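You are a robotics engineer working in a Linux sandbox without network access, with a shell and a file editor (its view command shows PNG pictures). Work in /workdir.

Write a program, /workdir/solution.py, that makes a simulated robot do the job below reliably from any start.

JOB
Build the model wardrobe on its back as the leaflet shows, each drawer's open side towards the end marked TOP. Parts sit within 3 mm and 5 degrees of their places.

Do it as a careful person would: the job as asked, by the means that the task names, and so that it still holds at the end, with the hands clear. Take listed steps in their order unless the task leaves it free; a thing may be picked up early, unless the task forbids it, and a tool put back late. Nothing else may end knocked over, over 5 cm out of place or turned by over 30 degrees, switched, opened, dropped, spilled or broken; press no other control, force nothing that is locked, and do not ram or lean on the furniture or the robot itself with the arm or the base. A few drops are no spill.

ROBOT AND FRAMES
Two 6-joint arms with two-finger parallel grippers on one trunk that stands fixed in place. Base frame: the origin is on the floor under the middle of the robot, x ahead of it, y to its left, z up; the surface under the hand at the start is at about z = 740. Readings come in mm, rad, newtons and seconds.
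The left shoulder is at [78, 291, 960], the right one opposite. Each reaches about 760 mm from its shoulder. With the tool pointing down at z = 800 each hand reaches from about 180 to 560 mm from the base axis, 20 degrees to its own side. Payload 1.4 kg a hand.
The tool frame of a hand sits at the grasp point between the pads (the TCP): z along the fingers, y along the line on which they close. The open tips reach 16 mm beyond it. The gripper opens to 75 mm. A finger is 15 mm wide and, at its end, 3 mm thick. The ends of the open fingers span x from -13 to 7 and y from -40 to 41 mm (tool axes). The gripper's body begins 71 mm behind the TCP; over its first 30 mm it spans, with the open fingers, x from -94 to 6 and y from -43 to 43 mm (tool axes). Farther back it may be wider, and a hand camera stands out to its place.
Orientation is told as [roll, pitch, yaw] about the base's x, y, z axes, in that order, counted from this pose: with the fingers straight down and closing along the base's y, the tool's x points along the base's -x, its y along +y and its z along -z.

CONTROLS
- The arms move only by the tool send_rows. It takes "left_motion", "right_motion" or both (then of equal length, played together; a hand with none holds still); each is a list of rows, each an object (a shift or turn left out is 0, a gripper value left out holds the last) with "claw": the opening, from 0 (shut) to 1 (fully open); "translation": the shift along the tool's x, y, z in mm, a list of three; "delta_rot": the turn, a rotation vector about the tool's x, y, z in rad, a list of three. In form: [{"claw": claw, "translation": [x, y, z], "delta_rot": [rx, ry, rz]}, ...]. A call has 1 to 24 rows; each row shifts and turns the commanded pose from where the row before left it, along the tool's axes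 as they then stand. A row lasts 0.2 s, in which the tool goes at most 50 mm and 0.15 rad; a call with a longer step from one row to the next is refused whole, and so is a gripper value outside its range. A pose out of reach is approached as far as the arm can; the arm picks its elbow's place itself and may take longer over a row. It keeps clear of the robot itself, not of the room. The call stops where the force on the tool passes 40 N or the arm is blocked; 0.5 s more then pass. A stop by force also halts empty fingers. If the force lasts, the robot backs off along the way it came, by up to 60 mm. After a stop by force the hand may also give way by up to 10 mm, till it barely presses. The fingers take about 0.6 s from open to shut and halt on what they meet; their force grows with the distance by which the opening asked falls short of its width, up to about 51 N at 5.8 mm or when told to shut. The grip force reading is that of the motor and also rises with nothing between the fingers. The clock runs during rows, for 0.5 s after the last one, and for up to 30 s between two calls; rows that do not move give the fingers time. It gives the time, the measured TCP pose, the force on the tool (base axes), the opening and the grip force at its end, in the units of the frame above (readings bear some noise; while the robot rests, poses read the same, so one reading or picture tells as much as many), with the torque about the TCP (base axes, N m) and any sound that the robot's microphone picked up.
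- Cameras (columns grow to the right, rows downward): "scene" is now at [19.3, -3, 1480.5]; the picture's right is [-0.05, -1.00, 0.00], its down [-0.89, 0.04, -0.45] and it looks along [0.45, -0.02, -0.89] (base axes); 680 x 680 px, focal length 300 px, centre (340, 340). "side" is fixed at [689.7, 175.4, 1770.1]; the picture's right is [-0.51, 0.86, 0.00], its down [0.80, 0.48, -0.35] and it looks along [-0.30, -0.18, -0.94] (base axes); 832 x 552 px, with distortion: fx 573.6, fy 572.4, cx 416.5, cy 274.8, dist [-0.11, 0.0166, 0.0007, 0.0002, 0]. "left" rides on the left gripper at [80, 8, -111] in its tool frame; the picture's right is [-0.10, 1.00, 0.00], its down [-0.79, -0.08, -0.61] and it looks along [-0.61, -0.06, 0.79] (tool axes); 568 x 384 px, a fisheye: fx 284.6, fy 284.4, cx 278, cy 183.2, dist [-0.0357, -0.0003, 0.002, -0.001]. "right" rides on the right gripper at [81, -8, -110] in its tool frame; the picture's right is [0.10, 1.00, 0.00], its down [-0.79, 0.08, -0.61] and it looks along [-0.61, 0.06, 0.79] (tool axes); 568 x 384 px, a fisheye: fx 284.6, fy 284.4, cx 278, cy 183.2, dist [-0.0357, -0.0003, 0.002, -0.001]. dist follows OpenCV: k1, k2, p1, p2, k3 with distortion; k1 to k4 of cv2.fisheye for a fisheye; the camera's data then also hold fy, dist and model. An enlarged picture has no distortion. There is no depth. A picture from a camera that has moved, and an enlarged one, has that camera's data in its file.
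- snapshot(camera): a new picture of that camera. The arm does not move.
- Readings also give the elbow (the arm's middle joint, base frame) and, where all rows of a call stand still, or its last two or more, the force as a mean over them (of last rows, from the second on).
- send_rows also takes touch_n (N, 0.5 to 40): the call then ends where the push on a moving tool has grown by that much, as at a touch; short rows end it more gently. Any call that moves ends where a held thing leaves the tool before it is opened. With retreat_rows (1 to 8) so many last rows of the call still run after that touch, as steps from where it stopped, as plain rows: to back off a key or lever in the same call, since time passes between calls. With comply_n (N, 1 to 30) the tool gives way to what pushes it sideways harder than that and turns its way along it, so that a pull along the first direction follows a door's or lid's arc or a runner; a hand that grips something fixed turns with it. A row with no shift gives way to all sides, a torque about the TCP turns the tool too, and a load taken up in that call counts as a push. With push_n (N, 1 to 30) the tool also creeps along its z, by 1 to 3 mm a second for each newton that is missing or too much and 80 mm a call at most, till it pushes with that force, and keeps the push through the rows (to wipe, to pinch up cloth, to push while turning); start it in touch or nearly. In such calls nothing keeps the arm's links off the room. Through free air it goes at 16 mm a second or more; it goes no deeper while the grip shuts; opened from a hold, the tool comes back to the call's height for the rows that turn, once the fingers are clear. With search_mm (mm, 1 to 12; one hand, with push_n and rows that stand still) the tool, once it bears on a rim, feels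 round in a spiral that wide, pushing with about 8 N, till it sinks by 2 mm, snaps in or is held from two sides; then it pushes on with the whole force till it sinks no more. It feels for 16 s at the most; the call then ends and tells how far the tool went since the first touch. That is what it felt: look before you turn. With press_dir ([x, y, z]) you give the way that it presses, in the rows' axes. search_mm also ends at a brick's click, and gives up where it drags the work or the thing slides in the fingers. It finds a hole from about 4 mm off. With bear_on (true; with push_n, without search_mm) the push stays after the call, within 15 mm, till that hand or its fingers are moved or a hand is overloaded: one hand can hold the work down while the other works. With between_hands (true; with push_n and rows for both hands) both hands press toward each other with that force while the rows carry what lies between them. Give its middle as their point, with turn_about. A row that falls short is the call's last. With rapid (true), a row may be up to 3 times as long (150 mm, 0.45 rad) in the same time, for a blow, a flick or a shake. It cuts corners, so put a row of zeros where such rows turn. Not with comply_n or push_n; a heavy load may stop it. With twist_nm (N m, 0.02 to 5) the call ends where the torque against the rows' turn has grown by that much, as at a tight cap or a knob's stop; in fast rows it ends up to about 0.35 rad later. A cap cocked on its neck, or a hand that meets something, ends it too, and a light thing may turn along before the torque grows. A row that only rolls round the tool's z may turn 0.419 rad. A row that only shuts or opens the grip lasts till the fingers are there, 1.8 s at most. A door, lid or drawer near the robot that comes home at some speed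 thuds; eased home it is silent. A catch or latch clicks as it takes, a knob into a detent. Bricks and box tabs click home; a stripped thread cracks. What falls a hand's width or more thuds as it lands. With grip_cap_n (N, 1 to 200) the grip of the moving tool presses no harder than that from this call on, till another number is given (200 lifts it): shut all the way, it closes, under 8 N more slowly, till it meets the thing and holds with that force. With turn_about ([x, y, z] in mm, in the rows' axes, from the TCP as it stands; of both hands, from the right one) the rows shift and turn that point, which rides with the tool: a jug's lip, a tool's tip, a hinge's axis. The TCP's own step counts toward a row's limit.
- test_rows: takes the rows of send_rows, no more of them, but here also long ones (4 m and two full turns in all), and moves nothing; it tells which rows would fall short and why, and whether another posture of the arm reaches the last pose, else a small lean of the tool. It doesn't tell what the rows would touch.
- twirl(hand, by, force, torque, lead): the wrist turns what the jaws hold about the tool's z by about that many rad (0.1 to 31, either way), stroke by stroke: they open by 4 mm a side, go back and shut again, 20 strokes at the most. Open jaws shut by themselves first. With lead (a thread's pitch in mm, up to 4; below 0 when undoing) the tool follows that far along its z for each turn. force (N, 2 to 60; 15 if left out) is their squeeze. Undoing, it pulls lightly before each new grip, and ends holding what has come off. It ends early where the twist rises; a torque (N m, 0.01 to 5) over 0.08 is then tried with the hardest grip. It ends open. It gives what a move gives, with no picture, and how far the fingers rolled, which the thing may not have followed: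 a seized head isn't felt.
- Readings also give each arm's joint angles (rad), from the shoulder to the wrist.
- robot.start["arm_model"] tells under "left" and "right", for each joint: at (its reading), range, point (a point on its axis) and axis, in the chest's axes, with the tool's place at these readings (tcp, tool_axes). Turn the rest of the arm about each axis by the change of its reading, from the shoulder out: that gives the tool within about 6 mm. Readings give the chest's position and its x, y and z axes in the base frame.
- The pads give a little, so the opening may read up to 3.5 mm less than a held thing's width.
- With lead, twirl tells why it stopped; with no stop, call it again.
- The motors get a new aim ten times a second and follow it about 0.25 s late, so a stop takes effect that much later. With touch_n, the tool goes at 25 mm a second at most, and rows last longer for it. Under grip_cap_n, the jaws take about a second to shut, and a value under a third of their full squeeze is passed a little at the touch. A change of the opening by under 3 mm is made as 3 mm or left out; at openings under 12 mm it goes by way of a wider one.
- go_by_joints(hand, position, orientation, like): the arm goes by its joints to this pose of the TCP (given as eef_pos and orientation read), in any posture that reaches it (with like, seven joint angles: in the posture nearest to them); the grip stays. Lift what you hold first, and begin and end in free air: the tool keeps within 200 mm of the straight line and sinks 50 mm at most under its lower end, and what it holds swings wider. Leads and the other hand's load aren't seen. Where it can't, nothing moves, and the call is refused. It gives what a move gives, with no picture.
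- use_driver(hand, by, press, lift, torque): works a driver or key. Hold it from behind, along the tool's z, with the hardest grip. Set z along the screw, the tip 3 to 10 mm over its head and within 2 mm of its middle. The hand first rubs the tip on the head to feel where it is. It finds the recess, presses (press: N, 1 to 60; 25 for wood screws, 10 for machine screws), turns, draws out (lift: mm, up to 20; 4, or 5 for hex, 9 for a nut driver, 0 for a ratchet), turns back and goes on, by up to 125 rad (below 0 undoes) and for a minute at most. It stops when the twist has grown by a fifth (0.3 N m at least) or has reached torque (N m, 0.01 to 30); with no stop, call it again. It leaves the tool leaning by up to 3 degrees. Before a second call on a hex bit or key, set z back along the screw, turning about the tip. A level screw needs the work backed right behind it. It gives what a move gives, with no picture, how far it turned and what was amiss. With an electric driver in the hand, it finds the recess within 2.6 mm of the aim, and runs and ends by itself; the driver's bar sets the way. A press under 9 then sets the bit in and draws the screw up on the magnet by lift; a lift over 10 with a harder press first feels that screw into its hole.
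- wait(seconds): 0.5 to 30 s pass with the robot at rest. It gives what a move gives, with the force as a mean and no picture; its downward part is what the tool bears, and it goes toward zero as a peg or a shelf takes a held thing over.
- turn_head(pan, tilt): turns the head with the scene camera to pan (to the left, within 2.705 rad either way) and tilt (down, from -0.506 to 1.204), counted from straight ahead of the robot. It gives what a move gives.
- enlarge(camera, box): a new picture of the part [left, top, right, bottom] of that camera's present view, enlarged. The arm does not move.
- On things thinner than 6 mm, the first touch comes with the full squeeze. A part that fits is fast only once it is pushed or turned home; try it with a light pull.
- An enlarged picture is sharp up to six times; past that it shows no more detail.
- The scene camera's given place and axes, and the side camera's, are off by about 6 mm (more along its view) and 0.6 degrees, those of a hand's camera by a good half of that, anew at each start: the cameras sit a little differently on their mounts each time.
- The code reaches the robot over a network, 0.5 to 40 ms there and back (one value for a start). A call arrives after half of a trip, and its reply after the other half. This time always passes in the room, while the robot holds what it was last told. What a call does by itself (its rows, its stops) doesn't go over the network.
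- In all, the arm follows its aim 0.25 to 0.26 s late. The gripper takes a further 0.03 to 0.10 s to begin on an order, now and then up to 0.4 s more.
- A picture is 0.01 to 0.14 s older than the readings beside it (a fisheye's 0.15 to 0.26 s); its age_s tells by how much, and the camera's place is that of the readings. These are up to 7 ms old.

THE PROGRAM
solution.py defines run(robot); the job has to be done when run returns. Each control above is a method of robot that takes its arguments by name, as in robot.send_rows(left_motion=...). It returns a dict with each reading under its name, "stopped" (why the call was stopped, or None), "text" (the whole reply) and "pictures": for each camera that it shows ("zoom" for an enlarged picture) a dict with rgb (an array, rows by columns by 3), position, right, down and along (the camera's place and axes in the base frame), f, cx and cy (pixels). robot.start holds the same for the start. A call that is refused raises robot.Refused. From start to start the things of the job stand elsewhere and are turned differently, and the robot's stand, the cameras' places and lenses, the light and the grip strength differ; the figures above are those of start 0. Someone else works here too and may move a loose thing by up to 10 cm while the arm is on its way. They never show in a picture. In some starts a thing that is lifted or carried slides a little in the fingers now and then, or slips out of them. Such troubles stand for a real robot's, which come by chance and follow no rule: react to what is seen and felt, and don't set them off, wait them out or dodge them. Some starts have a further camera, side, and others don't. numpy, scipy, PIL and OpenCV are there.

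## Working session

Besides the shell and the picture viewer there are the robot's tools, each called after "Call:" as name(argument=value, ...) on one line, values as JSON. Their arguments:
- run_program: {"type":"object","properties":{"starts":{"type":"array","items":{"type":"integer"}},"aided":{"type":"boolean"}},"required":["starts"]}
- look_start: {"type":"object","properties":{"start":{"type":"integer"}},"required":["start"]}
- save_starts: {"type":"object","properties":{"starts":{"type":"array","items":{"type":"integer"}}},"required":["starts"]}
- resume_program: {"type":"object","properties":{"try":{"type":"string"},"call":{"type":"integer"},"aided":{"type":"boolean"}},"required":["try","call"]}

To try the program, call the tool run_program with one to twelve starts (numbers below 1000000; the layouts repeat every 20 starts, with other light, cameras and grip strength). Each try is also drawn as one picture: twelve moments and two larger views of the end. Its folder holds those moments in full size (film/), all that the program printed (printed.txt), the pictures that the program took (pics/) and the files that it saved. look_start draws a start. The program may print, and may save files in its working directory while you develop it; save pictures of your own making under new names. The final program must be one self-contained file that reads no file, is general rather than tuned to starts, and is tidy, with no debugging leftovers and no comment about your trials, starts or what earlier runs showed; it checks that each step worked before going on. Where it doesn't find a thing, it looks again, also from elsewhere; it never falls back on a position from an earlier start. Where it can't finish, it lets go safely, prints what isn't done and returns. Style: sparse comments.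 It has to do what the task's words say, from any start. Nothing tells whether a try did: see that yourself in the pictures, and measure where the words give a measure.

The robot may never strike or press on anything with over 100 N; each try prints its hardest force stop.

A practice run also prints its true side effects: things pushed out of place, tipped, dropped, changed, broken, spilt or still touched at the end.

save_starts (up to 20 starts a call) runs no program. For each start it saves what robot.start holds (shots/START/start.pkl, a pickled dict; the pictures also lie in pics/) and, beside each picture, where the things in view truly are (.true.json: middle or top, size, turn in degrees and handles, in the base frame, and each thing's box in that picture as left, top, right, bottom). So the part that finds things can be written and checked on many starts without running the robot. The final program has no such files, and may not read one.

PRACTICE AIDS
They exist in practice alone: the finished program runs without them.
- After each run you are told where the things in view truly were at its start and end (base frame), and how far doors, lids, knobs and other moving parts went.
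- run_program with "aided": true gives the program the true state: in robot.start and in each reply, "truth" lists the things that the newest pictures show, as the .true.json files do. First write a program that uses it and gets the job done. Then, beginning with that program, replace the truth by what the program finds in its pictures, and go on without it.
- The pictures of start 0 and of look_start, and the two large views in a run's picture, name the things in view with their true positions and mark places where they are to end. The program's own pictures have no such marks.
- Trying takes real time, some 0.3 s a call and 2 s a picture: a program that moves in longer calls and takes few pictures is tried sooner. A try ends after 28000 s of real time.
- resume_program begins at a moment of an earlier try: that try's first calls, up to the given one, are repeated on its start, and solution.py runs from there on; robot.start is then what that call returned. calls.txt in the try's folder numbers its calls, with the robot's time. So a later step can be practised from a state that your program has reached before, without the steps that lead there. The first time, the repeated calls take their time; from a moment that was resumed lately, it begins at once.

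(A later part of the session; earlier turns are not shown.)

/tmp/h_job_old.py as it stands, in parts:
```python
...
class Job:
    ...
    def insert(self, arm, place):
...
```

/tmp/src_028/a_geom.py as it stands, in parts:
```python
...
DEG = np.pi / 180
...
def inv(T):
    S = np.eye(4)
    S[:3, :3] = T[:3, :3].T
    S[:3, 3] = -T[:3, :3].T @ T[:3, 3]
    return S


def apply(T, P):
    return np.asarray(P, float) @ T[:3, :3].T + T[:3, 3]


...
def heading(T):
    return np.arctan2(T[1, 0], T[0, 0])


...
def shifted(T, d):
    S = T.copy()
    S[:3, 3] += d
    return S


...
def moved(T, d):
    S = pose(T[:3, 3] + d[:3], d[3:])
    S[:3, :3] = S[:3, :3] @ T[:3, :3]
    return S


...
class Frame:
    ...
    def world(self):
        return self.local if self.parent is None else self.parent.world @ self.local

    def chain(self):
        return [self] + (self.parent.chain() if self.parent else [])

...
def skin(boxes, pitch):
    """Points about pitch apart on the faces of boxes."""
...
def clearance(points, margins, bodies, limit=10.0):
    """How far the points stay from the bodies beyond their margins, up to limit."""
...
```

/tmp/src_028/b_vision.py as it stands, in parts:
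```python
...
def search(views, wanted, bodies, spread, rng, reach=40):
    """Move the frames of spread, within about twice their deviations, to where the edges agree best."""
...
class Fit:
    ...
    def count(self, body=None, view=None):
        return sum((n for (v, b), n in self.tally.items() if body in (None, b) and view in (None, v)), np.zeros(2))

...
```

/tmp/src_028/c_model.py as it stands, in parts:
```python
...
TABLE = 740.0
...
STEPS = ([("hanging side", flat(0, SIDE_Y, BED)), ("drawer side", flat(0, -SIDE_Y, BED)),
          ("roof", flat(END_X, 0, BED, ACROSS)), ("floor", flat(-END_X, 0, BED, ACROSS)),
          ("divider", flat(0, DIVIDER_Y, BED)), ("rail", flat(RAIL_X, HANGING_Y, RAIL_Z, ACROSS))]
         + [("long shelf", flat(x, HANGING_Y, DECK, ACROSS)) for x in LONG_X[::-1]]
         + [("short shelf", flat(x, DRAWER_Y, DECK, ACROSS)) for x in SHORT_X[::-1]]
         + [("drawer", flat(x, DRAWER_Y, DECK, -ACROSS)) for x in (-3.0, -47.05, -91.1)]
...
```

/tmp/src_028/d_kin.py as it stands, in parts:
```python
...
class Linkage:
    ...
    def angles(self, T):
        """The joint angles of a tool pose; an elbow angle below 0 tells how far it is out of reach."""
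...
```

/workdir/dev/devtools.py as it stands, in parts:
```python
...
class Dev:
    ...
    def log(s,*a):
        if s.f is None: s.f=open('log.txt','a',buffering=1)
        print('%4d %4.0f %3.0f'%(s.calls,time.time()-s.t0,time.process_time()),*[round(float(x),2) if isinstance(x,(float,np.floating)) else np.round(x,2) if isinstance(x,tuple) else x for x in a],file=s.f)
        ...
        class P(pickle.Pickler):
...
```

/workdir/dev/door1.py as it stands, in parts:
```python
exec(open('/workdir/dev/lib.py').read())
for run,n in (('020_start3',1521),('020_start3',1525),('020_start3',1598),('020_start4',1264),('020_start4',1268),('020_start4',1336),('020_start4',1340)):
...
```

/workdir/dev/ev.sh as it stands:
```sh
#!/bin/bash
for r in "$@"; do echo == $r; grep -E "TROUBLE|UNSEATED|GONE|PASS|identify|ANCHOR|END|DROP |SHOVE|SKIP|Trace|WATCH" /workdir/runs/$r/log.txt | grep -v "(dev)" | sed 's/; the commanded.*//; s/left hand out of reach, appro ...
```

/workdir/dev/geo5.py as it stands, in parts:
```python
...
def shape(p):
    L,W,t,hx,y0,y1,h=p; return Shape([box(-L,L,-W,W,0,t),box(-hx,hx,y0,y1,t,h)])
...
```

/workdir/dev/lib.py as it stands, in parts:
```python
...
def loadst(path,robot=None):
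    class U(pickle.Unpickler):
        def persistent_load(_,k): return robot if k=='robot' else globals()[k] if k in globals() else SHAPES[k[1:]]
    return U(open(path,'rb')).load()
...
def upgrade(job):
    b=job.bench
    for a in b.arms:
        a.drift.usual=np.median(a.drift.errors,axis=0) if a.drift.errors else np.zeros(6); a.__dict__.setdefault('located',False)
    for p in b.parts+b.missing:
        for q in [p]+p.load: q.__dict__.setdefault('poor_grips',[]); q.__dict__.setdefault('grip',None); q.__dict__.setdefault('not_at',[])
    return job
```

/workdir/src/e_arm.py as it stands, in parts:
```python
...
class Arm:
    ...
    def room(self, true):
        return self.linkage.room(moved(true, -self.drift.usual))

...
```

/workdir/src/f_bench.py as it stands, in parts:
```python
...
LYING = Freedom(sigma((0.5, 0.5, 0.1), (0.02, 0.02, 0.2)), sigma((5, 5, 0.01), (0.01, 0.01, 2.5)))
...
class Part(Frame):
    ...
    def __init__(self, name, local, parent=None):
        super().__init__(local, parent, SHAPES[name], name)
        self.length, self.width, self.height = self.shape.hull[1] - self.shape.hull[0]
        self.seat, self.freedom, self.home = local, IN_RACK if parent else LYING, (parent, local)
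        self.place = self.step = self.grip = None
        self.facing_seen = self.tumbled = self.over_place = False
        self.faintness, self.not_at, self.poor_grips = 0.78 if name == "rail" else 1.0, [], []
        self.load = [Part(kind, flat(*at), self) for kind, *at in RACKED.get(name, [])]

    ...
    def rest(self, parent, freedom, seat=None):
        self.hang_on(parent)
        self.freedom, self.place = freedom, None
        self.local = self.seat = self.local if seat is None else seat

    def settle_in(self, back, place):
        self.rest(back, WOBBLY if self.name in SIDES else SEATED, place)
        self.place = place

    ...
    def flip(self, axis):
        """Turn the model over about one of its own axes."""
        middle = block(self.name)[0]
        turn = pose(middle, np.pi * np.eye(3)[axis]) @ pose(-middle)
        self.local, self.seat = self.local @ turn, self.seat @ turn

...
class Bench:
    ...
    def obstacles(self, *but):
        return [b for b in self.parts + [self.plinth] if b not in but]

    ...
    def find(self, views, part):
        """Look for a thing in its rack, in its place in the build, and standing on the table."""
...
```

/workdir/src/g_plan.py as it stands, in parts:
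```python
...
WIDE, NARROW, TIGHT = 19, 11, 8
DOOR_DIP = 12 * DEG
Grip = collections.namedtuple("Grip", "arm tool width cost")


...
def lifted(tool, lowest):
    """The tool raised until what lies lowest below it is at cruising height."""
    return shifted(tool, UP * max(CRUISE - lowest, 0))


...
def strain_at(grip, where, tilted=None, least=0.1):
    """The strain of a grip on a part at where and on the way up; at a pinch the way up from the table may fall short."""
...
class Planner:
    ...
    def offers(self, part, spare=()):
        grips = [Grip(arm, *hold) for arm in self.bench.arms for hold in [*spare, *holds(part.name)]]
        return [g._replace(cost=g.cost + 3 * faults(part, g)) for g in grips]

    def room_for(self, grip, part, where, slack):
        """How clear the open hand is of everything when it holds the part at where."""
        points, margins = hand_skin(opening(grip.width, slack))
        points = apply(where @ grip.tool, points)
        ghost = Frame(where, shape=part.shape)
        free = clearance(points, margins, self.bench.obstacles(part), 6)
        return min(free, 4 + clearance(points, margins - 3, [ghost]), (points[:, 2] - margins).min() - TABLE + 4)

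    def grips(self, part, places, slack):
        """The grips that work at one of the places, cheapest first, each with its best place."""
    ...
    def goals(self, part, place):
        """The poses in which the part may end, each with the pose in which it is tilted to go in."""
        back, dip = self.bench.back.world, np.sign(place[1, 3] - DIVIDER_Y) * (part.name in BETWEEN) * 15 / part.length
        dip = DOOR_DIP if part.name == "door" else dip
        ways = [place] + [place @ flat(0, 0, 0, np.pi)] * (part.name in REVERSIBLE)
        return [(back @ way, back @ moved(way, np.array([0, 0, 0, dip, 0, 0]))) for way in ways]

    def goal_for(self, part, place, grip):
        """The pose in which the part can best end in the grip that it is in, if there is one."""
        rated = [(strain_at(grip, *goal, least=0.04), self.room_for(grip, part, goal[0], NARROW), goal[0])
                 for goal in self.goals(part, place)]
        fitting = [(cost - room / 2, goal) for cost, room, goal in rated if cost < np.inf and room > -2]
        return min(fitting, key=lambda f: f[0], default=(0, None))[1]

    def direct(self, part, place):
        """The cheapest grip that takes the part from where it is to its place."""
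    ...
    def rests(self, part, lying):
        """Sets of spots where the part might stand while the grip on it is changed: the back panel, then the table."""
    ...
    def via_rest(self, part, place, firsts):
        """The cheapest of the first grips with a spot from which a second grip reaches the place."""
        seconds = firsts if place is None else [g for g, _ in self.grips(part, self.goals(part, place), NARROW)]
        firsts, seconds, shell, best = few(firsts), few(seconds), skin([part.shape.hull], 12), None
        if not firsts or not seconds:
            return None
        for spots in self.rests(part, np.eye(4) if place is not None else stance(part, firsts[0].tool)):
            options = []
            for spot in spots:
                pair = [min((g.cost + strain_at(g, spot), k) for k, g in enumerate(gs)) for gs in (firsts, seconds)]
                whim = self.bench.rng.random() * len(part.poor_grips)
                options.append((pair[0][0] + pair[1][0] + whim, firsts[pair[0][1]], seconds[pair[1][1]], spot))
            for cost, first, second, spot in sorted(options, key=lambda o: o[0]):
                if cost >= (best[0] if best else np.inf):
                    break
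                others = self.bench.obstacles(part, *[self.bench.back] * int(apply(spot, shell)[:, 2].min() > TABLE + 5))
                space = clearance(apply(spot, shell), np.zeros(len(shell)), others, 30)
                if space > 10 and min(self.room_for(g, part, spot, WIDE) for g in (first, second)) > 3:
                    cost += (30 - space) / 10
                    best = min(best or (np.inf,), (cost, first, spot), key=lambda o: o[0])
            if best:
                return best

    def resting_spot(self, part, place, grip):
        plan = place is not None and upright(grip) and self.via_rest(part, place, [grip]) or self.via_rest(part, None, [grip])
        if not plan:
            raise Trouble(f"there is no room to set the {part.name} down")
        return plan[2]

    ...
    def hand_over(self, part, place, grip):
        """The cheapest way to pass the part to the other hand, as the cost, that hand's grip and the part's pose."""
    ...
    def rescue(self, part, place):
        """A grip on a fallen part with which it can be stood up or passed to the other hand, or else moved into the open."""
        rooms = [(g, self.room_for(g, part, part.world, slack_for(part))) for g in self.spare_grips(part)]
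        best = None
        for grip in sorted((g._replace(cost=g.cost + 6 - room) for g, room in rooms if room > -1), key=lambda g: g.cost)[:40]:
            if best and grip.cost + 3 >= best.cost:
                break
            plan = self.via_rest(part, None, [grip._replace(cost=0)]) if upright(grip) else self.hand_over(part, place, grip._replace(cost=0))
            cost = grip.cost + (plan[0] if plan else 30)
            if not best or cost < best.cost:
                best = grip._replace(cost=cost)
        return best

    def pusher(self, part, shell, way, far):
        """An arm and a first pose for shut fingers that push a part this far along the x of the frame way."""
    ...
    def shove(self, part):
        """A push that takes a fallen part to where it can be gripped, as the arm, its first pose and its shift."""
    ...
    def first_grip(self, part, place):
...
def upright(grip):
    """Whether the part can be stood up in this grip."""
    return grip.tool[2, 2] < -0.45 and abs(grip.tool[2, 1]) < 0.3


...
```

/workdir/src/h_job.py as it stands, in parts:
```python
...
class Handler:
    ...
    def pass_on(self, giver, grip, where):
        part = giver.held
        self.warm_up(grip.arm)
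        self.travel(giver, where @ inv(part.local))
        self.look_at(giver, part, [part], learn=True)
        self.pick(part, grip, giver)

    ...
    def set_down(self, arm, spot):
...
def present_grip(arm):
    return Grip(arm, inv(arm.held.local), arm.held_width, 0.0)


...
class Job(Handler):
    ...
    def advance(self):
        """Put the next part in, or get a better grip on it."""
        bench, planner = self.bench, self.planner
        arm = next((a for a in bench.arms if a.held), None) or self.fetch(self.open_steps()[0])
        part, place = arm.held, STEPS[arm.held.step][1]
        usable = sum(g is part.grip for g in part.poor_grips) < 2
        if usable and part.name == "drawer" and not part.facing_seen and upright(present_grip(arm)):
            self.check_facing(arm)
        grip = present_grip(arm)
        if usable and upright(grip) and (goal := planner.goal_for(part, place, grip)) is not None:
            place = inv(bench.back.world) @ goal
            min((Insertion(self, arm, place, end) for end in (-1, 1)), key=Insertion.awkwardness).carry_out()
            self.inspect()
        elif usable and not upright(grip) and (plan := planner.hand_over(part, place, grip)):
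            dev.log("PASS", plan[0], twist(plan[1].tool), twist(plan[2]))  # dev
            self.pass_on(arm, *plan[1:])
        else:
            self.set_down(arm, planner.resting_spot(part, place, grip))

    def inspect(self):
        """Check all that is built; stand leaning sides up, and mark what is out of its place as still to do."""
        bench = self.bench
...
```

```bash
cd /workdir; for r in 55 70; do echo == $r; awk '/CHECKPOINT \[15/{f=1} f' runs/030_start$r/log.txt | grep -E "PLAN|lifted|set down|CHECK" | head -16 | cut -c1-170; done; W=120 dev/ev.sh 030_start70; grep "settle door" runs/030_start5[67]/log.txt
```

```text
== 55
1071 1950 189 CHECKPOINT [15  0]
1071 1952 191 PLAN door left 2.38 [ -2.55 -14.65  25.67] [ 0.17  0.   -0.98] [0. 1. 0.]
1093 1987 192 lifted [  0.92 243.  ] [-0.68 -0.05 -0.73 -0.06  0.31 -0.04]
1100 2007 195 set down 4 [-1.41 -0.98  2.33 -0.39  0.25  0.22]
1103 2012 195 set down -1.5 [ 1.59  0.5   0.37  0.11 -0.39  0.08]
1106 2018 195 CHECKPOINT [15  0]
1106 2020 197 PLAN door left 1.86 [ -1.   -14.65  24.7 ] [ 0.  0. -1.] [0. 1. 0.]
1122 2049 200 lifted [  0.99 335.  ] [ 0.65 -0.21 -0.43 -0.16  0.41 -0.23]
1130 2069 202 set down 4 [-0.2   0.63  2.58 -0.3  -0.05  0.49]
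1133 2074 202 set down -1.5 [ 0.52  0.1   0.23 -0.12 -0.17  0.36]
1136 2080 202 CHECKPOINT [15  0]
1136 2082 204 PLAN door left 1.86 [ -1.   -14.65  24.7 ] [ 0.  0. -1.] [0. 1. 0.]
1152 2107 206 lifted [  0.99 335.  ] [ 0.4  -0.14  0.06 -0.14  0.4  -0.18]
1159 2120 208 set down 4 [-1.97 -0.59  2.4  -0.43 -0.11  0.29]
1162 2124 208 set down -1.5 [ 0.46  1.07 -0.3  -0.09 -0.04  0.3 ]
1165 2130 208 CHECKPOINT [15  0]
== 70
1199 2244 253 CHECKPOINT [15  0]
1199 2247 255 PLAN door left 2.37 [ -2.55 -14.65  25.67] [ 0.17  0.   -0.98] [0. 1. 0.]
1226 2286 257 lifted [  0.97 262.  ] [ 0.07 -0.04 -0.06 -0.18 -0.54  0.07]
1235 2308 260 set down 4 [ 0.42 -0.76  2.47 -0.46  0.3   0.48]
1238 2311 260 set down -1.5 [ 1.73  0.26  0.18 -0.11 -0.26  0.36]
1241 2317 260 CHECKPOINT [15  0]
1241 2320 262 PLAN door left 1.84 [ -1.   -14.65  24.7 ] [ 0.  0. -1.] [0. 1. 0.]
1257 2348 264 lifted [  0.97 319.  ] [0.52 0.29 0.2  0.19 0.11 0.08]
1263 2364 266 set down 4 [ 0.64 -2.96  3.13 -0.25 -0.29 -0.05]
1266 2367 266 set down -1.5 [-1.44 -2.44 -0.35 -0.24  0.29 -0.2 ]
1269 2374 267 CHECKPOINT [15  0]
1269 2377 270 PLAN door left 1.84 [ -1.   -14.65  24.7 ] [ 0.  0. -1.] [0. 1. 0.]
1289 2407 271 lifted [  0.97 332.  ] [-0.14  0.17  0.41 -0.14 -0.35 -0.06]
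1295 2421 274 set down 4 [ 1.08 -2.93  2.96 -0.52  0.32 -0.04]
1298 2426 274 set down -1.5 [ 0.46 -0.62 -0.45 -0.06  0.11 -0.13]
1301 2433 274 CHECKPOINT [15  0]
== 030_start70
 601 106 TROUBLE the right arm stopped in row 9 (right hand): the held thing left the tool
 619 117 identify short shelf 1.00/62 1.00/44 [ 379.01 -301.01 787.01 -0.21 156.7 88.56]
 787 155 TROUBLE the short shelf is not where it was 
 806 165 identify short shelf 0.00/0 0.71/35 [ 189.47 -537.55 800.86 -89.45 81.88 48.82]
 810 169 identify short shelf 0.39/13 0.06/1 [ 229.1 -612.06 793.49 100.24 40.88 105.63]
 810 169 TROUBLE the dropped short shelf is not to be made out 
 827 180 identify short shelf 0.99/104 1.00/27 [ 379.18 -307.62 764.62 -0.09 -127.29 -127.14]
 846 186 PASS 1.9 [-22.45 -0. 49.57 -3.13 0. 0.27] [296.97 -21. 876.9 -0.41 -1.1 -2.65]
2625 4810 END rss 265
runs/030_start56/log.txt:1154 2041 182 settle door [  0.96 114.  ] [ 0.01 -0.    0.23 -0.12  0.03 -0.1 ]
runs/030_start56/log.txt:1241 2234 195 settle door [  0.99 121.  ] [ 0.14 -0.9   0.15  0.01 -0.01 -0.38]
runs/030_start57/log.txt:1075 1956 198 settle door [  0.99 100.  ] [ 0.67  0.1   0.14 -0.08  0.12  0.14]
runs/030_start57/log.txt:1133 2082 206 settle door [  0.95 113.  ] [ 0.49 -0.82  0.15  0.25  0.07 -0.07]
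```

```bash
cd /workdir && cat > /tmp/t5.py <<'E'
import sys,re; sys.path.insert(0,'/workdir/dev')
from lib import *
for r,n in (('030_start55',1122),('030_start55',1093),('030_start70',1257)):
    b,arm,*_=loadst(f'/workdir/runs/{r}/st{n:04d}.pkl'); P=Planner(b); part=arm.held; g=present_grip(arm); place=STEPS[part.step][1]
    print(r,'usual',arm.drift.usual*[1,1,1,57,57,57],'upright',upright(g),part.step)
    for G in (g,part.grip):
      for goal in P.goals(part,place):
        tool=goal[0]@G.tool; hi=lifted(goal[1]@G.tool,goal[0][2,3])
        print('  ',strain_at(G,*goal,least=0.04),P.room_for(G,part,goal[0],NARROW),arm.room(tool),arm.room(hi),arm.linkage.angles(moved(hi,-arm.drift.usual)))
    print('  goal_for',P.goal_for(part,place,g) is not None)
    for G in P.offers(part):
        goal=P.goals(part,place)[0]; s=strain_at(G,*goal)
        if s<np.inf and G.cost<10: print('      ',G.arm.side,G.tool[:3,2].round(2),G.tool[:3,1].round(),round(G.cost,1),round(s,1),P.room_for(G,part,goal[0],NARROW))
E
OMP_NUM_THREADS=1 timeout 300 python3 /tmp/t5.py
```

```text
030_start55 usual [-1.12 14.16 -2.08  3.01  3.06  2.71] upright True 15
   inf 6 -0.28854491310579444 -0.20963970562655776 [-0.92 -0.92  1.15 -0.15  0.14 -2.27]
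   inf 6 -0.28801738836107793 -0.20948152309786394 [-0.92 -0.92  1.15 -0.15  0.14 -2.27]
  goal_for False
       left [-0.64  0.   -0.77] [-0. -1.  0.] 8.2 0 6
       left [-0.5   0.   -0.87] [-0. -1.  0.] 4.6 0 6
       left [-0.34  0.   -0.94] [-0. -1.  0.] 2.0 0 6
       left [-0.17  0.   -0.98] [-0. -1.  0.] 0.5 0 6
       left [ 0.  0. -1.] [-0. -1.  0.] 0.0 2.5 6
       right [-0.64  0.   -0.77] [-0. -1.  0.] 8.2 0 6
       right [-0.5   0.   -0.87] [-0. -1.  0.] 4.6 0 6
       right [-0.34  0.   -0.94] [-0. -1.  0.] 2.0 0 6
       right [-0.17  0.   -0.98] [-0. -1.  0.] 0.5 0 6
       right [ 0.  0. -1.] [-0. -1.  0.] 0.0 0 6
       right [ 0.17 -0.   -0.98] [-0. -1.  0.] 0.5 1.3 6
030_start55 usual [ 3.96 18.2  -2.12  4.27  1.81  2.72] upright True 15
   inf 6 -0.354555931059795 -0.26021112114389267 [-0.86 -0.81  0.94  0.06 -0.01 -2.32]
   inf 6 -0.3527685175490176 -0.25831669311589645 [-0.86 -0.81  0.94  0.06 -0.01 -2.32]
  goal_for False
       left [-0.64  0.   -0.77] [-0. -1.  0.] 8.2 0 6
       left [-0.5   0.   -0.87] [-0. -1.  0.] 4.6 0 6
       left [-0.34  0.   -0.94] [-0. -1.  0.] 2.0 0 6
       left [-0.17  0.   -0.98] [-0. -1.  0.] 0.5 0 6
       left [ 0.  0. -1.] [-0. -1.  0.] 0.0 2.3 6
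       right [-0.64  0.   -0.77] [-0. -1.  0.] 8.2 0 6
       right [-0.5   0.   -0.87] [-0. -1.  0.] 4.6 0 6
       right [-0.34  0.   -0.94] [-0. -1.  0.] 2.0 0 6
       right [-0.17  0.   -0.98] [-0. -1.  0.] 0.5 0 6
       right [ 0.  0. -1.] [-0. -1.  0.] 0.0 0 6
       right [ 0.17 -0.   -0.98] [-0. -1.  0.] 0.5 1.4 6
030_start70 usual [-4.09  4.94  3.32 -0.5  -3.69  3.66] upright True 15
   inf 6 -0.34247907443576464 -0.2693660727680731 [-0.88 -0.84  1.04  0.    0.1  -2.33]
   inf 6 -0.3445764013030348 -0.2713153838031377 [-0.88 -0.84  1.03  0.    0.1  -2.33]
  goal_for False
       left [-0.64  0.   -0.77] [-0. -1.  0.] 8.2 0 6
       left [-0.5   0.   -0.87] [-0. -1.  0.] 4.6 0 6
       left [-0.34  0.   -0.94] [-0. -1.  0.] 2.0 0 6
       left [-0.17  0.   -0.98] [-0. -1.  0.] 0.5 1.6 6
       right [-0.64  0.   -0.77] [-0. -1.  0.] 8.2 0 6
       right [-0.5   0.   -0.87] [-0. -1.  0.] 4.6 0 6
       right [-0.34  0.   -0.94] [-0. -1.  0.] 2.0 0 6
       right [-0.17  0.   -0.98] [-0. -1.  0.] 0.5 0 6
       right [ 0.  0. -1.] [-0. -1.  0.] 0.0 0 6
       right [ 0.17 -0.   -0.98] [-0. -1.  0.] 0.5 0.7 6
```

```bash
cd /workdir && cat > /tmp/t6.py <<'E'
import sys,re; sys.path.insert(0,'/workdir/dev')
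from lib import *
for r,n in (('030_start55',1071),('030_start55',1106),('030_start70',1199),('030_start70',1241)):
    job=loadst(f'/workdir/runs/{r}/ck{n:04d}.pkl'); b=job.bench; P=job.planner; place=STEPS[15][1]
    for part in [p for p in b.parts if p.name=='door']:
        d=P.direct(part,place); firsts=[g for g,_ in P.grips(part,[[part.world]],WIDE)]
        st=P.via_rest(part,place,firsts)
        print(r,n,part.world[:2,3].round(),round(heading(part.world)/DEG),'direct',d and (d.arm.side,round(d.cost,1)),'firsts',len(firsts),'staged',st and (round(st[0],1),st[1].arm.side,st[2][:2,3],heading(st[2])/DEG))
    print('  ',[(p.name,p.world[:2,3].round().tolist(),round(heading(p.world)/DEG)) for p in b.parts if p.parent is None])
    lying=np.eye(4); shell=skin([part.shape.hull],12)
    for spots in P.rests(part,lying):
        ok=[(s[:2,3].round().tolist(),round(heading(s)/DEG)) for s in spots if clearance(apply(s,shell),np.zeros(len(shell)),b.obstacles(part),30)>10]
        print('   free spots',len(spots),len(ok),ok[:40])
E
OMP_NUM_THREADS=1 timeout 500 python3 /tmp/t6.py
```

```text
030_start55 1071 [265. 243.] 88 direct ('left', np.float64(2.6)) firsts 12 staged (np.float64(1.9), 'left', array([295., 430.]), np.float64(-120.00000000000001))
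030_start55 1071 [511. 361.] 8 direct None firsts 5 staged None
   [('left rack', [462.0, 216.0], 1), ('right rack', [467.0, -235.0], 1), ('back', [367.0, -14.0], 0), ('stand', [461.0, 427.0], 1), ('door', [265.0, 243.0], 88), ('door', [511.0, 361.0], 8)]
   free spots 672 82 [([255.0, -470.0], 60), ([255.0, -470.0], 90), ([255.0, -470.0], -120), ([255.0, -470.0], -90), ([255.0, -425.0], 60), ([255.0, -425.0], 90), ([255.0, -425.0], -120), ([255.0, -425.0], -90), ([255.0, -380.0], 60), ([255.0, -380.0], 90), ([255.0, -380.0], -120), ([255.0, -380.0], -90), ([255.0, -335.0], 60), ([255.0, -335.0], 90), ([255.0, -335.0], -120), ([255.0, -335.0], -90), ([255.0, -290.0], 60), ([255.0, -290.0], 90), ([255.0, -290.0], -120), ([255.0, -290.0], -90), ([295.0, -470.0], 30), ([295.0, -470.0], 60), ([295.0, -470.0], 90), ([295.0, -470.0], 120), ([295.0, -470.0], -150), ([295.0, -470.0], -120), ([295.0, -470.0], -90), ([295.0, -470.0], -60), ([295.0, -425.0], 30), ([295.0, -425.0], 60), ([295.0, -425.0], 90), ([295.0, -425.0], 120), ([295.0, -425.0], -150), ([295.0, -425.0], -120), ([295.0, -425.0], -90), ([295.0, -425.0], -60), ([295.0, -380.0], 90), ([295.0, -380.0], 120), ([295.0, -380.0], -90), ([295.0, -380.0], -60)]
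030_start55 1106 [265. 243.] 88 direct ('left', np.float64(2.6)) firsts 13 staged (np.float64(3.2), 'left', array([295., 250.]), np.float64(90.0))
030_start55 1106 [382. 385.] -30 direct None firsts 8 staged None
   [('left rack', [462.0, 216.0], 1), ('right rack', [467.0, -234.0], 1), ('back', [367.0, -17.0], -1), ('stand', [461.0, 427.0], 1), ('door', [265.0, 243.0], 88), ('door', [382.0, 385.0], -30)]
   free spots 672 82 [([255.0, -470.0], 60), ([255.0, -470.0], 90), ([255.0, -470.0], -120), ([255.0, -470.0], -90), ([255.0, -425.0], 60), ([255.0, -425.0], 90), ([255.0, -425.0], -120), ([255.0, -425.0], -90), ([255.0, -380.0], 60), ([255.0, -380.0], 90), ([255.0, -380.0], -120), ([255.0, -380.0], -90), ([255.0, -335.0], 60), ([255.0, -335.0], 90), ([255.0, -335.0], -120), ([255.0, -335.0], -90), ([255.0, -290.0], 60), ([255.0, -290.0], 90), ([255.0, -290.0], -120), ([255.0, -290.0], -90), ([295.0, -470.0], 30), ([295.0, -470.0], 60), ([295.0, -470.0], 90), ([295.0, -470.0], 120), ([295.0, -470.0], -150), ([295.0, -470.0], -120), ([295.0, -470.0], -90), ([295.0, -470.0], -60), ([295.0, -425.0], 30), ([295.0, -425.0], 60), ([295.0, -425.0], 90), ([295.0, -425.0], 120), ([295.0, -425.0], -150), ([295.0, -425.0], -120), ([295.0, -425.0], -90), ([295.0, -425.0], -60), ([295.0, -380.0], 90), ([295.0, -380.0], 120), ([295.0, -380.0], -90), ([295.0, -380.0], -60)]
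030_start70 1199 [270. 242.] 91 direct ('left', np.float64(2.4)) firsts 13 staged (np.float64(2.1), 'left', array([295., 430.]), np.float64(-120.00000000000001))
030_start70 1199 [508. 351.] 1 direct None firsts 5 staged None
   [('left rack', [461.0, 212.0], 0), ('right rack', [462.0, -239.0], 0), ('back', [363.0, -17.0], -1), ('stand', [462.0, 422.0], 0), ('door', [270.0, 242.0], 91), ('door', [508.0, 351.0], 1)]
   free spots 672 82 [([255.0, -470.0], 60), ([255.0, -470.0], 90), ([255.0, -470.0], -120), ([255.0, -470.0], -90), ([255.0, -425.0], 60), ([255.0, -425.0], 90), ([255.0, -425.0], -120), ([255.0, -425.0], -90), ([255.0, -380.0], 60), ([255.0, -380.0], 90), ([255.0, -380.0], -120), ([255.0, -380.0], -90), ([255.0, -335.0], 60), ([255.0, -335.0], 90), ([255.0, -335.0], -120), ([255.0, -335.0], -90), ([255.0, -290.0], 60), ([255.0, -290.0], 90), ([255.0, -290.0], -120), ([255.0, -290.0], -90), ([295.0, -470.0], 30), ([295.0, -470.0], 60), ([295.0, -470.0], 90), ([295.0, -470.0], 120), ([295.0, -470.0], -150), ([295.0, -470.0], -120), ([295.0, -470.0], -90), ([295.0, -470.0], -60), ([295.0, -425.0], 30), ([295.0, -425.0], 60), ([295.0, -425.0], 90), ([295.0, -425.0], 120), ([295.0, -425.0], -150), ([295.0, -425.0], -120), ([295.0, -425.0], -90), ([295.0, -425.0], -60), ([295.0, -380.0], 90), ([295.0, -380.0], 120), ([295.0, -380.0], -90), ([295.0, -380.0], -60)]
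030_start70 1241 [271. 242.] 92 direct ('left', np.float64(2.3)) firsts 12 staged (np.float64(2.9), 'left', array([295., 250.]), np.float64(90.0))
030_start70 1241 [382. 385.] -30 direct None firsts 8 staged None
   [('left rack', [461.0, 212.0], 0), ('right rack', [462.0, -239.0], 0), ('back', [363.0, -15.0], -1), ('stand', [462.0, 423.0], 0), ('door', [271.0, 242.0], 92), ('door', [382.0, 385.0], -30)]
   free spots 672 82 [([255.0, -470.0], 60), ([255.0, -470.0], 90), ([255.0, -470.0], -120), ([255.0, -470.0], -90), ([255.0, -425.0], 60), ([255.0, -425.0], 90), ([255.0, -425.0], -120), ([255.0, -425.0], -90), ([255.0, -380.0], 60), ([255.0, -380.0], 90), ([255.0, -380.0], -120), ([255.0, -380.0], -90), ([255.0, -335.0], 60), ([255.0, -335.0], 90), ([255.0, -335.0], -120), ([255.0, -335.0], -90), ([255.0, -290.0], 60), ([255.0, -290.0], 90), ([255.0, -290.0], -120), ([255.0, -290.0], -90), ([295.0, -470.0], 30), ([295.0, -470.0], 60), ([295.0, -470.0], 90), ([295.0, -470.0], 120), ([295.0, -470.0], -150), ([295.0, -470.0], -120), ([295.0, -470.0], -90), ([295.0, -470.0], -60), ([295.0, -425.0], 30), ([295.0, -425.0], 60), ([295.0, -425.0], 90), ([295.0, -425.0], 120), ([295.0, -425.0], -150), ([295.0, -425.0], -120), ([295.0, -425.0], -90), ([295.0, -425.0], -60), ([295.0, -380.0], 90), ([295.0, -380.0], 120), ([295.0, -380.0], -90), ([295.0, -380.0], -60)]
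```

```bash
cd /workdir && python3 - <<'E'
def sub(f,a,b,n=1):
    s=open(f).read(); assert s.count(a)>=1,(f,a); assert n==0 or s.count(a)==n,(f,a,s.count(a)); open(f,'w').write(s.replace(a,b))
A,B,P,J='src/e_arm.py','src/f_bench.py','src/g_plan.py','src/h_job.py'
sub(P,"""                best = grip._replace(cost=cost)
        return best

    def pusher""","""                best = grip._replace(cost=cost)
        return best and best._replace(cost=best.cost + LAST_RESORT)

    def pusher""")
sub(P,"DOOR_DIP = 12 * DEG\n","DOOR_DIP = 12 * DEG\nLAST_RESORT = 100\n")
sub(P,"whim = self.bench.rng.random() * len(part.poor_grips)","whim = self.bench.rng.random() * (len(part.poor_grips) + part.regrips ** 2)")
sub(B,"        self.facing_seen = self.tumbled = self.over_place = False\n","        self.facing_seen = self.tumbled = self.over_place = False\n        self.regrips = 0\n")
sub(J,"""        elif usable and not upright(grip) and (plan := planner.hand_over(part, place, grip)):""","""        elif usable and (not upright(grip) or part.regrips % 4 == 3) and (plan := planner.hand_over(part, place, grip)):""")
sub(J,"""            self.pass_on(arm, *plan[1:])
        else:
            self.set_down(arm, planner.resting_spot(part, place, grip))
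""","""            self.pass_on(arm, *plan[1:])
            part.regrips += 1
        else:
            self.set_down(arm, planner.resting_spot(part, place, grip))
            part.regrips += 1
""")
sub('dev/lib.py',"q.__dict__.setdefault('grip',None);","q.__dict__.setdefault('grip',None); q.__dict__.setdefault('regrips',0);")
E
cat > dev/dry.py <<'E'
"""Dry run of the planner from a checkpoint: parts are teleported; prints the chain of grips per step."""
import sys,re; sys.path.insert(0,'/workdir/dev')
from lib import *
def dry(job,steps,tag):
    b=job.bench; P=job.planner; out=[]
    for step in steps:
        name,place=STEPS[step]; chain=[]; arm=None
        for it in range(14):
            if arm is None:
                free=[p for p in b.parts if p.name==name and p.place is None]
                plans=[(p,P.first_grip(p,place)) for p in free]
                if not any(g for _,g in plans): chain.append('NONE'); break
                part,grip=min((pl for pl in plans if pl[1]),key=lambda pl:pl[1].cost); arm=grip.arm; chain.append('%s%.0f'%(arm.side[0],grip.cost))
            if upright(grip) and (goal:=P.goal_for(part,place,grip)) is not None:
                part.step=step; part.settle_in(b.back,inv(b.back.world)@goal); break
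            if (not upright(grip) or part.regrips%4==3) and (plan:=P.hand_over(part,place,grip)):
                grip=plan[1]; arm=grip.arm; chain.append('pass')
            else:
                try: spot=P.resting_spot(part,place,grip._replace(cost=0))
                except Trouble: chain.append('NOROOM'); break
                part.rest(None,LYING,spot); arm=None; chain.append('down')
            part.regrips+=1
        else: chain.append('LOOP')
        out.append(','.join(chain))
    print(tag,' | '.join(out),flush=True)
if __name__=='__main__':
    first=int(sys.argv[1])
    for r in sys.argv[2:]:
        L=open(f'/workdir/runs/{r}/log.txt').read()
        m=re.search(r'^ *(\d+) .*CHECKPOINT \[ ?%d  ?0\]'%first,L,re.M)
        if not m: continue
        for flips in ((0,0),(0,1),(1,0),(1,1)):
            job=upgrade(loadst(f'/workdir/runs/{r}/ck{int(m[1]):04d}.pkl'))
            for p,f in zip([p for p in job.bench.parts if p.name=='door'],flips):
                if f: p.flip(2)
            dry(job,range(first,17),f'{r} {flips}')
E
(OMP_NUM_THREADS=1 timeout 500 python3 dev/dry.py 15 030_start55 030_start56 030_start57 029_start46 029_start52 029_start53 029_start68 027_start41 027_start45 > /tmp/o1.txt 2>&1 &
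OMP_NUM_THREADS=1 timeout 500 python3 dev/dry.py 15 030_start70 028_start51 028_start54 027_start47 027_start89 026_start20 026_start23 026_start24 024_start18 024_start19 024_start22 > /tmp/o2.txt 2>&1; wait); cat /tmp/o1.txt /tmp/o2.txt
```

```text
030_start55 (0, 0) l3 | l2
030_start55 (0, 1) l1 | l4
030_start55 (1, 0) l8,down,l1 | l2
030_start55 (1, 1) l1 | l5
030_start56 (0, 0) l6,down,l1 | l12,down,l2
030_start56 (0, 1) l6,down,l1 | NONE
030_start56 (1, 0) l1 | l12,down,l2
030_start56 (1, 1) l1 | NONE
030_start57 (0, 0) l3 | l2
030_start57 (0, 1) l8,down,l1 | l2
030_start57 (1, 0) l1 | l4
030_start57 (1, 1) l1 | l6
029_start46 (0, 0) l3 | l2
029_start46 (0, 1) l1 | l3
029_start46 (1, 0) l4 | l2
029_start46 (1, 1) l1 | l5
029_start52 (0, 0) l3 | l2
029_start52 (0, 1) l1 | l5
029_start52 (1, 0) l10,down,l1 | l10,down,l2
029_start52 (1, 1) l1 | l10,down,l2
029_start53 (0, 0) l7,down,l2 | r10
029_start53 (0, 1) l7,down,l2 | NONE
029_start53 (1, 0) l2 | r10
029_start53 (1, 1) l2 | NONE
029_start68 (0, 0) l2 | l2
029_start68 (0, 1) l1 | l3
029_start68 (1, 0) l3 | l2
029_start68 (1, 1) l1 | l4
027_start41 (0, 0) l3 | l2
027_start41 (0, 1) l1 | l5
027_start41 (1, 0) l10,down,l2 | l2
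027_start41 (1, 1) l1 | l10,down,l2
027_start45 (0, 0) l3 | l2
027_start45 (0, 1) l1 | l4
027_start45 (1, 0) l5 | l2
027_start45 (1, 1) l1 | l6
030_start70 (0, 0) l2 | l2
030_start70 (0, 1) l2 | l3
030_start70 (1, 0) l4 | l2
030_start70 (1, 1) l2 | l4
028_start51 (0, 0) l5 | l3
028_start51 (0, 1) l2 | l5
028_start51 (1, 0) l9,down,l2 | NONE
028_start51 (1, 1) l2 | NONE
028_start54 (0, 0) l4 | l3
028_start54 (0, 1) l6 | l3
028_start54 (1, 0) l2 | l4
028_start54 (1, 1) l2 | l6
027_start47 (0, 0) l7,down,l1 | l11,down,l2
027_start47 (0, 1) l1 | l11,down,l2
027_start47 (1, 0) l7,down,l1 | NONE
027_start47 (1, 1) l1 | NONE
027_start89 (0, 0) l2 | l4
027_start89 (0, 1) l7 | l4
027_start89 (1, 0) l2 | l10,down,l2
027_start89 (1, 1) l3 | l6
026_start20 (0, 0) l6,down,l1 | r10
026_start20 (0, 1) l6,down,l1 | NONE
026_start20 (1, 0) l1 | r10
026_start20 (1, 1) l1 | NONE
026_start23 (0, 0) l3 | l2
026_start23 (0, 1) l2 | l4
026_start23 (1, 0) l5 | l2
026_start23 (1, 1) l2 | l5
026_start24 (0, 0) l4 | l2
026_start24 (0, 1) l2 | l4
026_start24 (1, 0) l5 | l2
026_start24 (1, 1) l2 | l6
024_start18 (0, 0) l2 | l3
024_start18 (0, 1) l3 | l2
024_start18 (1, 0) l2 | l5
024_start18 (1, 1) l4 | l2
024_start19 (0, 0) l3 | l2
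024_start19 (0, 1) l1 | l4
024_start19 (1, 0) l7,down,l1 | l6
024_start19 (1, 1) l1 | l6
024_start22 (0, 0) l8,down,l2 | l10,down,l2
024_start22 (0, 1) l2 | l10,down,l2
024_start22 (1, 0) l8,down,l2 | r117,down,r1
024_start22 (1, 1) l2 | r117,down,r1
```

```bash
cd /workdir && cat > /tmp/t7.py <<'E'
import sys,re; sys.path.insert(0,'/workdir/dev')
from lib import *
import os
for r in sorted(os.listdir('/workdir/runs')):
    L=open(f'/workdir/runs/{r}/log.txt').read()
    m=re.search(r'^ *(\d+) .*CHECKPOINT \[ ?0  ?0\]',L[L.find('pull'):],re.M)
    job=upgrade(loadst(f'/workdir/runs/{r}/ck{int(m[1]):04d}.pkl')); b=job.bench
    print(r,[(apply(p.world,(0,-14.65,0))[:2].round().tolist(),round(heading(p.world)/DEG)) for p in sorted([p for p in b.parts if p.name=='door'],key=lambda p:p.world[0,3])])
for r in ('030_start56','029_start53','028_start51','027_start47'):
    L=open(f'/workdir/runs/{r}/log.txt').read()
    m=re.search(r'^ *(\d+) .*CHECKPOINT \[15  0\]',L,re.M)
    job=upgrade(loadst(f'/workdir/runs/{r}/ck{int(m[1]):04d}.pkl')); b=job.bench; P=job.planner
    p=min([p for p in b.parts if p.name=='door'],key=lambda p:p.world[0,3]); p.flip(2)
    print(r,apply(p.world,(0,-14.65,0)))
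    gs=sorted(P.offers(p),key=lambda g:-g.arm.room(p.world@g.tool))[:7]
    for g in gs:
        T=p.world@g.tool
        print('   ',g.arm.side,g.tool[:3,2].round(2),g.tool[1,1].round(),'room %.2f %.2f'%(g.arm.room(T),g.arm.room(lifted(T,TABLE))),g.arm.linkage.angles(moved(T,-g.arm.drift.usual)),'clear %.1f'%P.room_for(g,p,p.world,WIDE))
E
OMP_NUM_THREADS=1 timeout 500 python3 /tmp/t7.py
```

```text
024_start18 [([281.0, 276.0], 90), ([457.0, 343.0], 172)]
024_start19 [([270.0, 225.0], 92), ([513.0, 329.0], 4)]
024_start22 [([235.0, 237.0], 90), ([498.0, 310.0], -2)]
024_start49 [([286.0, 260.0], 86), ([603.0, 324.0], 0)]
026_start20 [([233.0, 290.0], 90), ([416.0, 333.0], -6)]
026_start23 [([285.0, 243.0], 93), ([451.0, 330.0], -9)]
026_start24 [([273.0, 248.0], 87), ([485.0, 342.0], -4)]
026_start69 [([279.0, 265.0], 86), ([596.0, 329.0], 0)]
027_start41 [([268.0, 301.0], 88), ([440.0, 344.0], -1)]
027_start45 [([293.0, 275.0], 91), ([465.0, 345.0], -1)]
027_start47 [([222.0, 262.0], 90), ([457.0, 313.0], -10)]
027_start89 [([288.0, 261.0], 86), ([605.0, 325.0], 0)]
028_start48 [([287.0, 268.0], 92), ([436.0, 312.0], 4)]
028_start50 [([291.0, 240.0], 92), ([514.0, 336.0], 2)]
028_start51 [([223.0, 234.0], 85), ([437.0, 336.0], -9)]
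028_start54 [([262.0, 262.0], 91), ([437.0, 339.0], 8)]
029_start46 [([279.0, 301.0], 85), ([437.0, 325.0], 2)]
029_start52 [([276.0, 255.0], 92), ([452.0, 314.0], 1)]
029_start53 [([231.0, 265.0], 91), ([493.0, 329.0], 2)]
029_start68 [([287.0, 267.0], 93), ([436.0, 314.0], 4)]
030_start55 [([279.0, 243.0], 88), ([513.0, 347.0], 8)]
030_start56 [([222.0, 252.0], 89), ([415.0, 324.0], 6)]
030_start57 [([282.0, 251.0], 90), ([545.0, 324.0], -3)]
030_start70 [([285.0, 242.0], 92), ([509.0, 337.0], 1)]
030_start56 [193.84 250.84 739.96]
    right [-0.77  0.   -0.64] -1.0 room 1.09 1.05 [ 1.29 -0.68  1.43 -1.6   0.18  0.17] clear -14.5
    right [-0.87  0.   -0.5 ] -1.0 room 0.92 0.95 [ 1.28 -0.67  1.59 -1.95  0.22  0.14] clear -27.1
    right [-0.64  0.   -0.77] -1.0 room 0.90 0.77 [ 1.31 -0.63  1.2  -1.25  0.14  0.19] clear -14.3
    right [-0.5   0.   -0.87] -1.0 room 0.59 0.38 [ 1.32 -0.51  0.89 -0.88  0.1   0.2 ] clear -14.1
    left [-0.87  0.   -0.5 ] 1.0 room 0.58 0.27 [-1.1  -0.59  1.85 -0.37  0.46 -0.29] clear -44.9
    left [-0.77  0.   -0.64] 1.0 room 0.51 0.35 [-1.07 -0.77  2.   -0.53  0.42 -0.39] clear -25.6
    left [ 0.87 -0.   -0.5 ] -1.0 room 0.40 0.26 [ 0.69 -0.52  2.12 -0.66 -0.73  0.4 ] clear -44.9
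029_start53 [202.3 264.9 740. ]
    right [-0.87  0.   -0.5 ] -1.0 room 1.02 1.07 [ 1.25 -0.62  1.47 -1.85  0.31  0.2 ] clear -27.0
    right [-0.77  0.   -0.64] -1.0 room 1.00 0.92 [ 1.26 -0.62  1.3  -1.5   0.26  0.24] clear -5.0
    right [-0.64  0.   -0.77] -1.0 room 0.75 0.61 [ 1.28 -0.56  1.05 -1.15  0.2   0.26] clear -5.4
    left [-0.77  0.   -0.64] 1.0 room 0.56 0.33 [-0.97 -0.7   1.96 -0.48  0.46 -0.37] clear -25.5
    left [-0.87  0.   -0.5 ] 1.0 room 0.53 0.24 [-0.99 -0.52  1.81 -0.32  0.5  -0.26] clear -44.9
    left [-0.64  0.   -0.77] 1.0 room 0.41 0.42 [-0.93 -0.88  2.1  -0.64  0.41 -0.47] clear -5.2
    right [-0.5   0.   -0.87] -1.0 room 0.39 0.11 [ 1.3  -0.41  0.69 -0.76  0.15  0.28] clear -5.7
028_start51 [193.52 237.   740.  ]
    right [-0.64  0.   -0.77] -1.0 room 1.08 0.98 [ 1.29 -0.7   1.38 -1.42  0.14  0.17] clear -19.8
    right [-0.77  0.   -0.64] -1.0 room 0.93 1.00 [ 1.27 -0.73  1.58 -1.76  0.17  0.15] clear -20.7
    right [-0.5   0.   -0.87] -1.0 room 0.83 0.67 [ 1.3  -0.62  1.13 -1.07  0.1   0.18] clear -18.7
    right [-0.87  0.   -0.5 ] -1.0 room 0.75 0.81 [ 1.26 -0.69  1.72 -2.11  0.21  0.13] clear -27.0
    left [-0.77  0.   -0.64] 1.0 room 0.60 0.32 [-1.03 -0.68  1.91 -0.46  0.44 -0.52] clear -25.5
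    left [-0.87  0.   -0.5 ] 1.0 room 0.52 0.24 [-1.07 -0.51  1.78 -0.31  0.49 -0.41] clear -44.9
    left [-0.64  0.   -0.77] 1.0 room 0.47 0.40 [-0.99 -0.85  2.04 -0.6   0.37 -0.62] clear -25.5
027_start47 [192.47 261.63 740.  ]
    right [-0.87  0.   -0.5 ] -1.0 room 1.06 1.10 [ 1.24 -0.61  1.43 -1.81  0.37  0.26] clear -27.0
    right [-0.77  0.   -0.64] -1.0 room 0.95 0.87 [ 1.27 -0.6   1.25 -1.46  0.31  0.3 ] clear -15.1
    right [-0.64  0.   -0.77] -1.0 room 0.70 0.55 [ 1.29 -0.54  1.   -1.11  0.24  0.33] clear -15.0
    left [-0.87  0.   -0.5 ] 1.0 room 0.58 0.27 [-0.98 -0.54  1.86 -0.37  0.48 -0.31] clear -44.9
    left [-0.77  0.   -0.64] 1.0 room 0.51 0.36 [-0.95 -0.72  2.01 -0.53  0.44 -0.41] clear -25.5
    left [ 0.87 -0.   -0.5 ] -1.0 room 0.41 0.29 [ 0.83 -0.56  2.11 -0.64 -0.66  0.44] clear -44.9
    left [-0.64  0.   -0.77] 1.0 room 0.37 0.41 [-0.91 -0.9   2.15 -0.67  0.38 -0.51] clear -15.5
```

```bash
cd /workdir && cat > /tmp/t8.py <<'E'
import sys,re; sys.path.insert(0,'/workdir/dev')
from lib import *
for r in ('030_start56','029_start53','028_start51'):
    L=open(f'/workdir/runs/{r}/log.txt').read()
    m=re.search(r'^ *(\d+) .*CHECKPOINT \[15  0\]',L,re.M)
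    job=upgrade(loadst(f'/workdir/runs/{r}/ck{int(m[1]):04d}.pkl')); b=job.bench; P=job.planner
    p=min([p for p in b.parts if p.name=='door'],key=lambda p:p.world[0,3]); p.flip(2)
    t=time.time()
    try:
        arm,first,shift=P.shove(p); print(r,arm.side,first[:3,3],first[:3,2],first[:3,0],shift,time.time()-t)
        p.rest(None,LYING,shifted(p.world,shift*0.85)); g=P.first_grip(p,STEPS[16][1]); print('  then',g and (g.arm.side,g.cost))
    except Trouble as e: print(r,e,time.time()-t)
E
OMP_NUM_THREADS=1 timeout 500 python3 /tmp/t8.py; grep -h -B3 -A12 "^1107\|^1109" runs/028_start50/log.txt | grep -E "discover|PLAN" | cut -c1-150; grep -E "discover (door|drawer)" runs/028_start51/log.txt runs/029_start53/log.txt runs/028_start50/log.txt | cut -c1-150
```

```text
030_start56 no hand can take the door where it is 16.130940437316895
029_start53 no hand can take the door where it is 15.28074836730957
028_start51 no hand can take the door where it is 21.63855767250061
1103 1763 206 PLAN door left 7.23 [70.64  0.   18.23] [ 0.34  0.   -0.94] [0. 1. 0.]
1121 1787 210 discover door 0.95 [442.49 357.89 740.14] 1.67
1123 1792 212 PLAN door left 1.32 [ -1.   -14.65  24.7 ] [ 0.  0. -1.] [0. 1. 0.]
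runs/028_start51/log.txt:  10   32  12 discover door 1.0 [208.02 235.83 739.51] 85.02
runs/028_start51/log.txt:  10   39  15 discover door 0.96 [439.64 350.8  739.77] -9.13
runs/028_start51/log.txt:  10   47  18 discover drawer 0.93 [ 568.79 -382.41  739.13] 145.76
runs/028_start51/log.txt:  10   54  22 discover drawer 0.9 [ 307.79 -455.32  740.04] 37.11
runs/028_start51/log.txt:  10   61  27 discover drawer 0.89 [ 470.19 -508.26  739.52] 90.35
runs/028_start51/log.txt: 909 1353 144 discover drawer 0.98 [ 486.76 -400.96  739.44] 146.47
runs/029_start53/log.txt:  10   32  12 discover door 0.96 [493.06 343.37 739.69] 1.68
runs/029_start53/log.txt:  10   39  16 discover door 0.92 [216.27 264.87 739.97] 90.88
runs/029_start53/log.txt:  10   46  19 discover drawer 0.96 [ 381.54 -381.23  740.  ] 7.36
runs/029_start53/log.txt:  10   54  23 discover drawer 0.96 [ 576.27 -445.93  739.97] 4.51
runs/029_start53/log.txt:  10   60  27 discover drawer 0.92 [ 240.84 -485.03  739.94] 142.18
runs/029_start53/log.txt:1003 1559 148 discover drawer 0.96 [ 560.43 -384.52  739.62] -168.75
runs/028_start50/log.txt:  10   34  13 discover door 0.99 [513.34 350.31 739.93] 1.71
runs/028_start50/log.txt:  10   39  16 discover door 0.99 [276.08 239.06 739.93] 91.77
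runs/028_start50/log.txt:  10   45  19 discover drawer 0.94 [ 289.31 -396.04  739.97] 138.29
runs/028_start50/log.txt:  10   52  22 discover drawer 0.94 [ 516.82 -383.63  739.41] 149.14
runs/028_start50/log.txt:  10   60  27 discover drawer 0.87 [ 701.14 -378.    739.64] 121.76
runs/028_start50/log.txt:1121 1787 210 discover door 0.95 [442.49 357.89 740.14] 1.67
```

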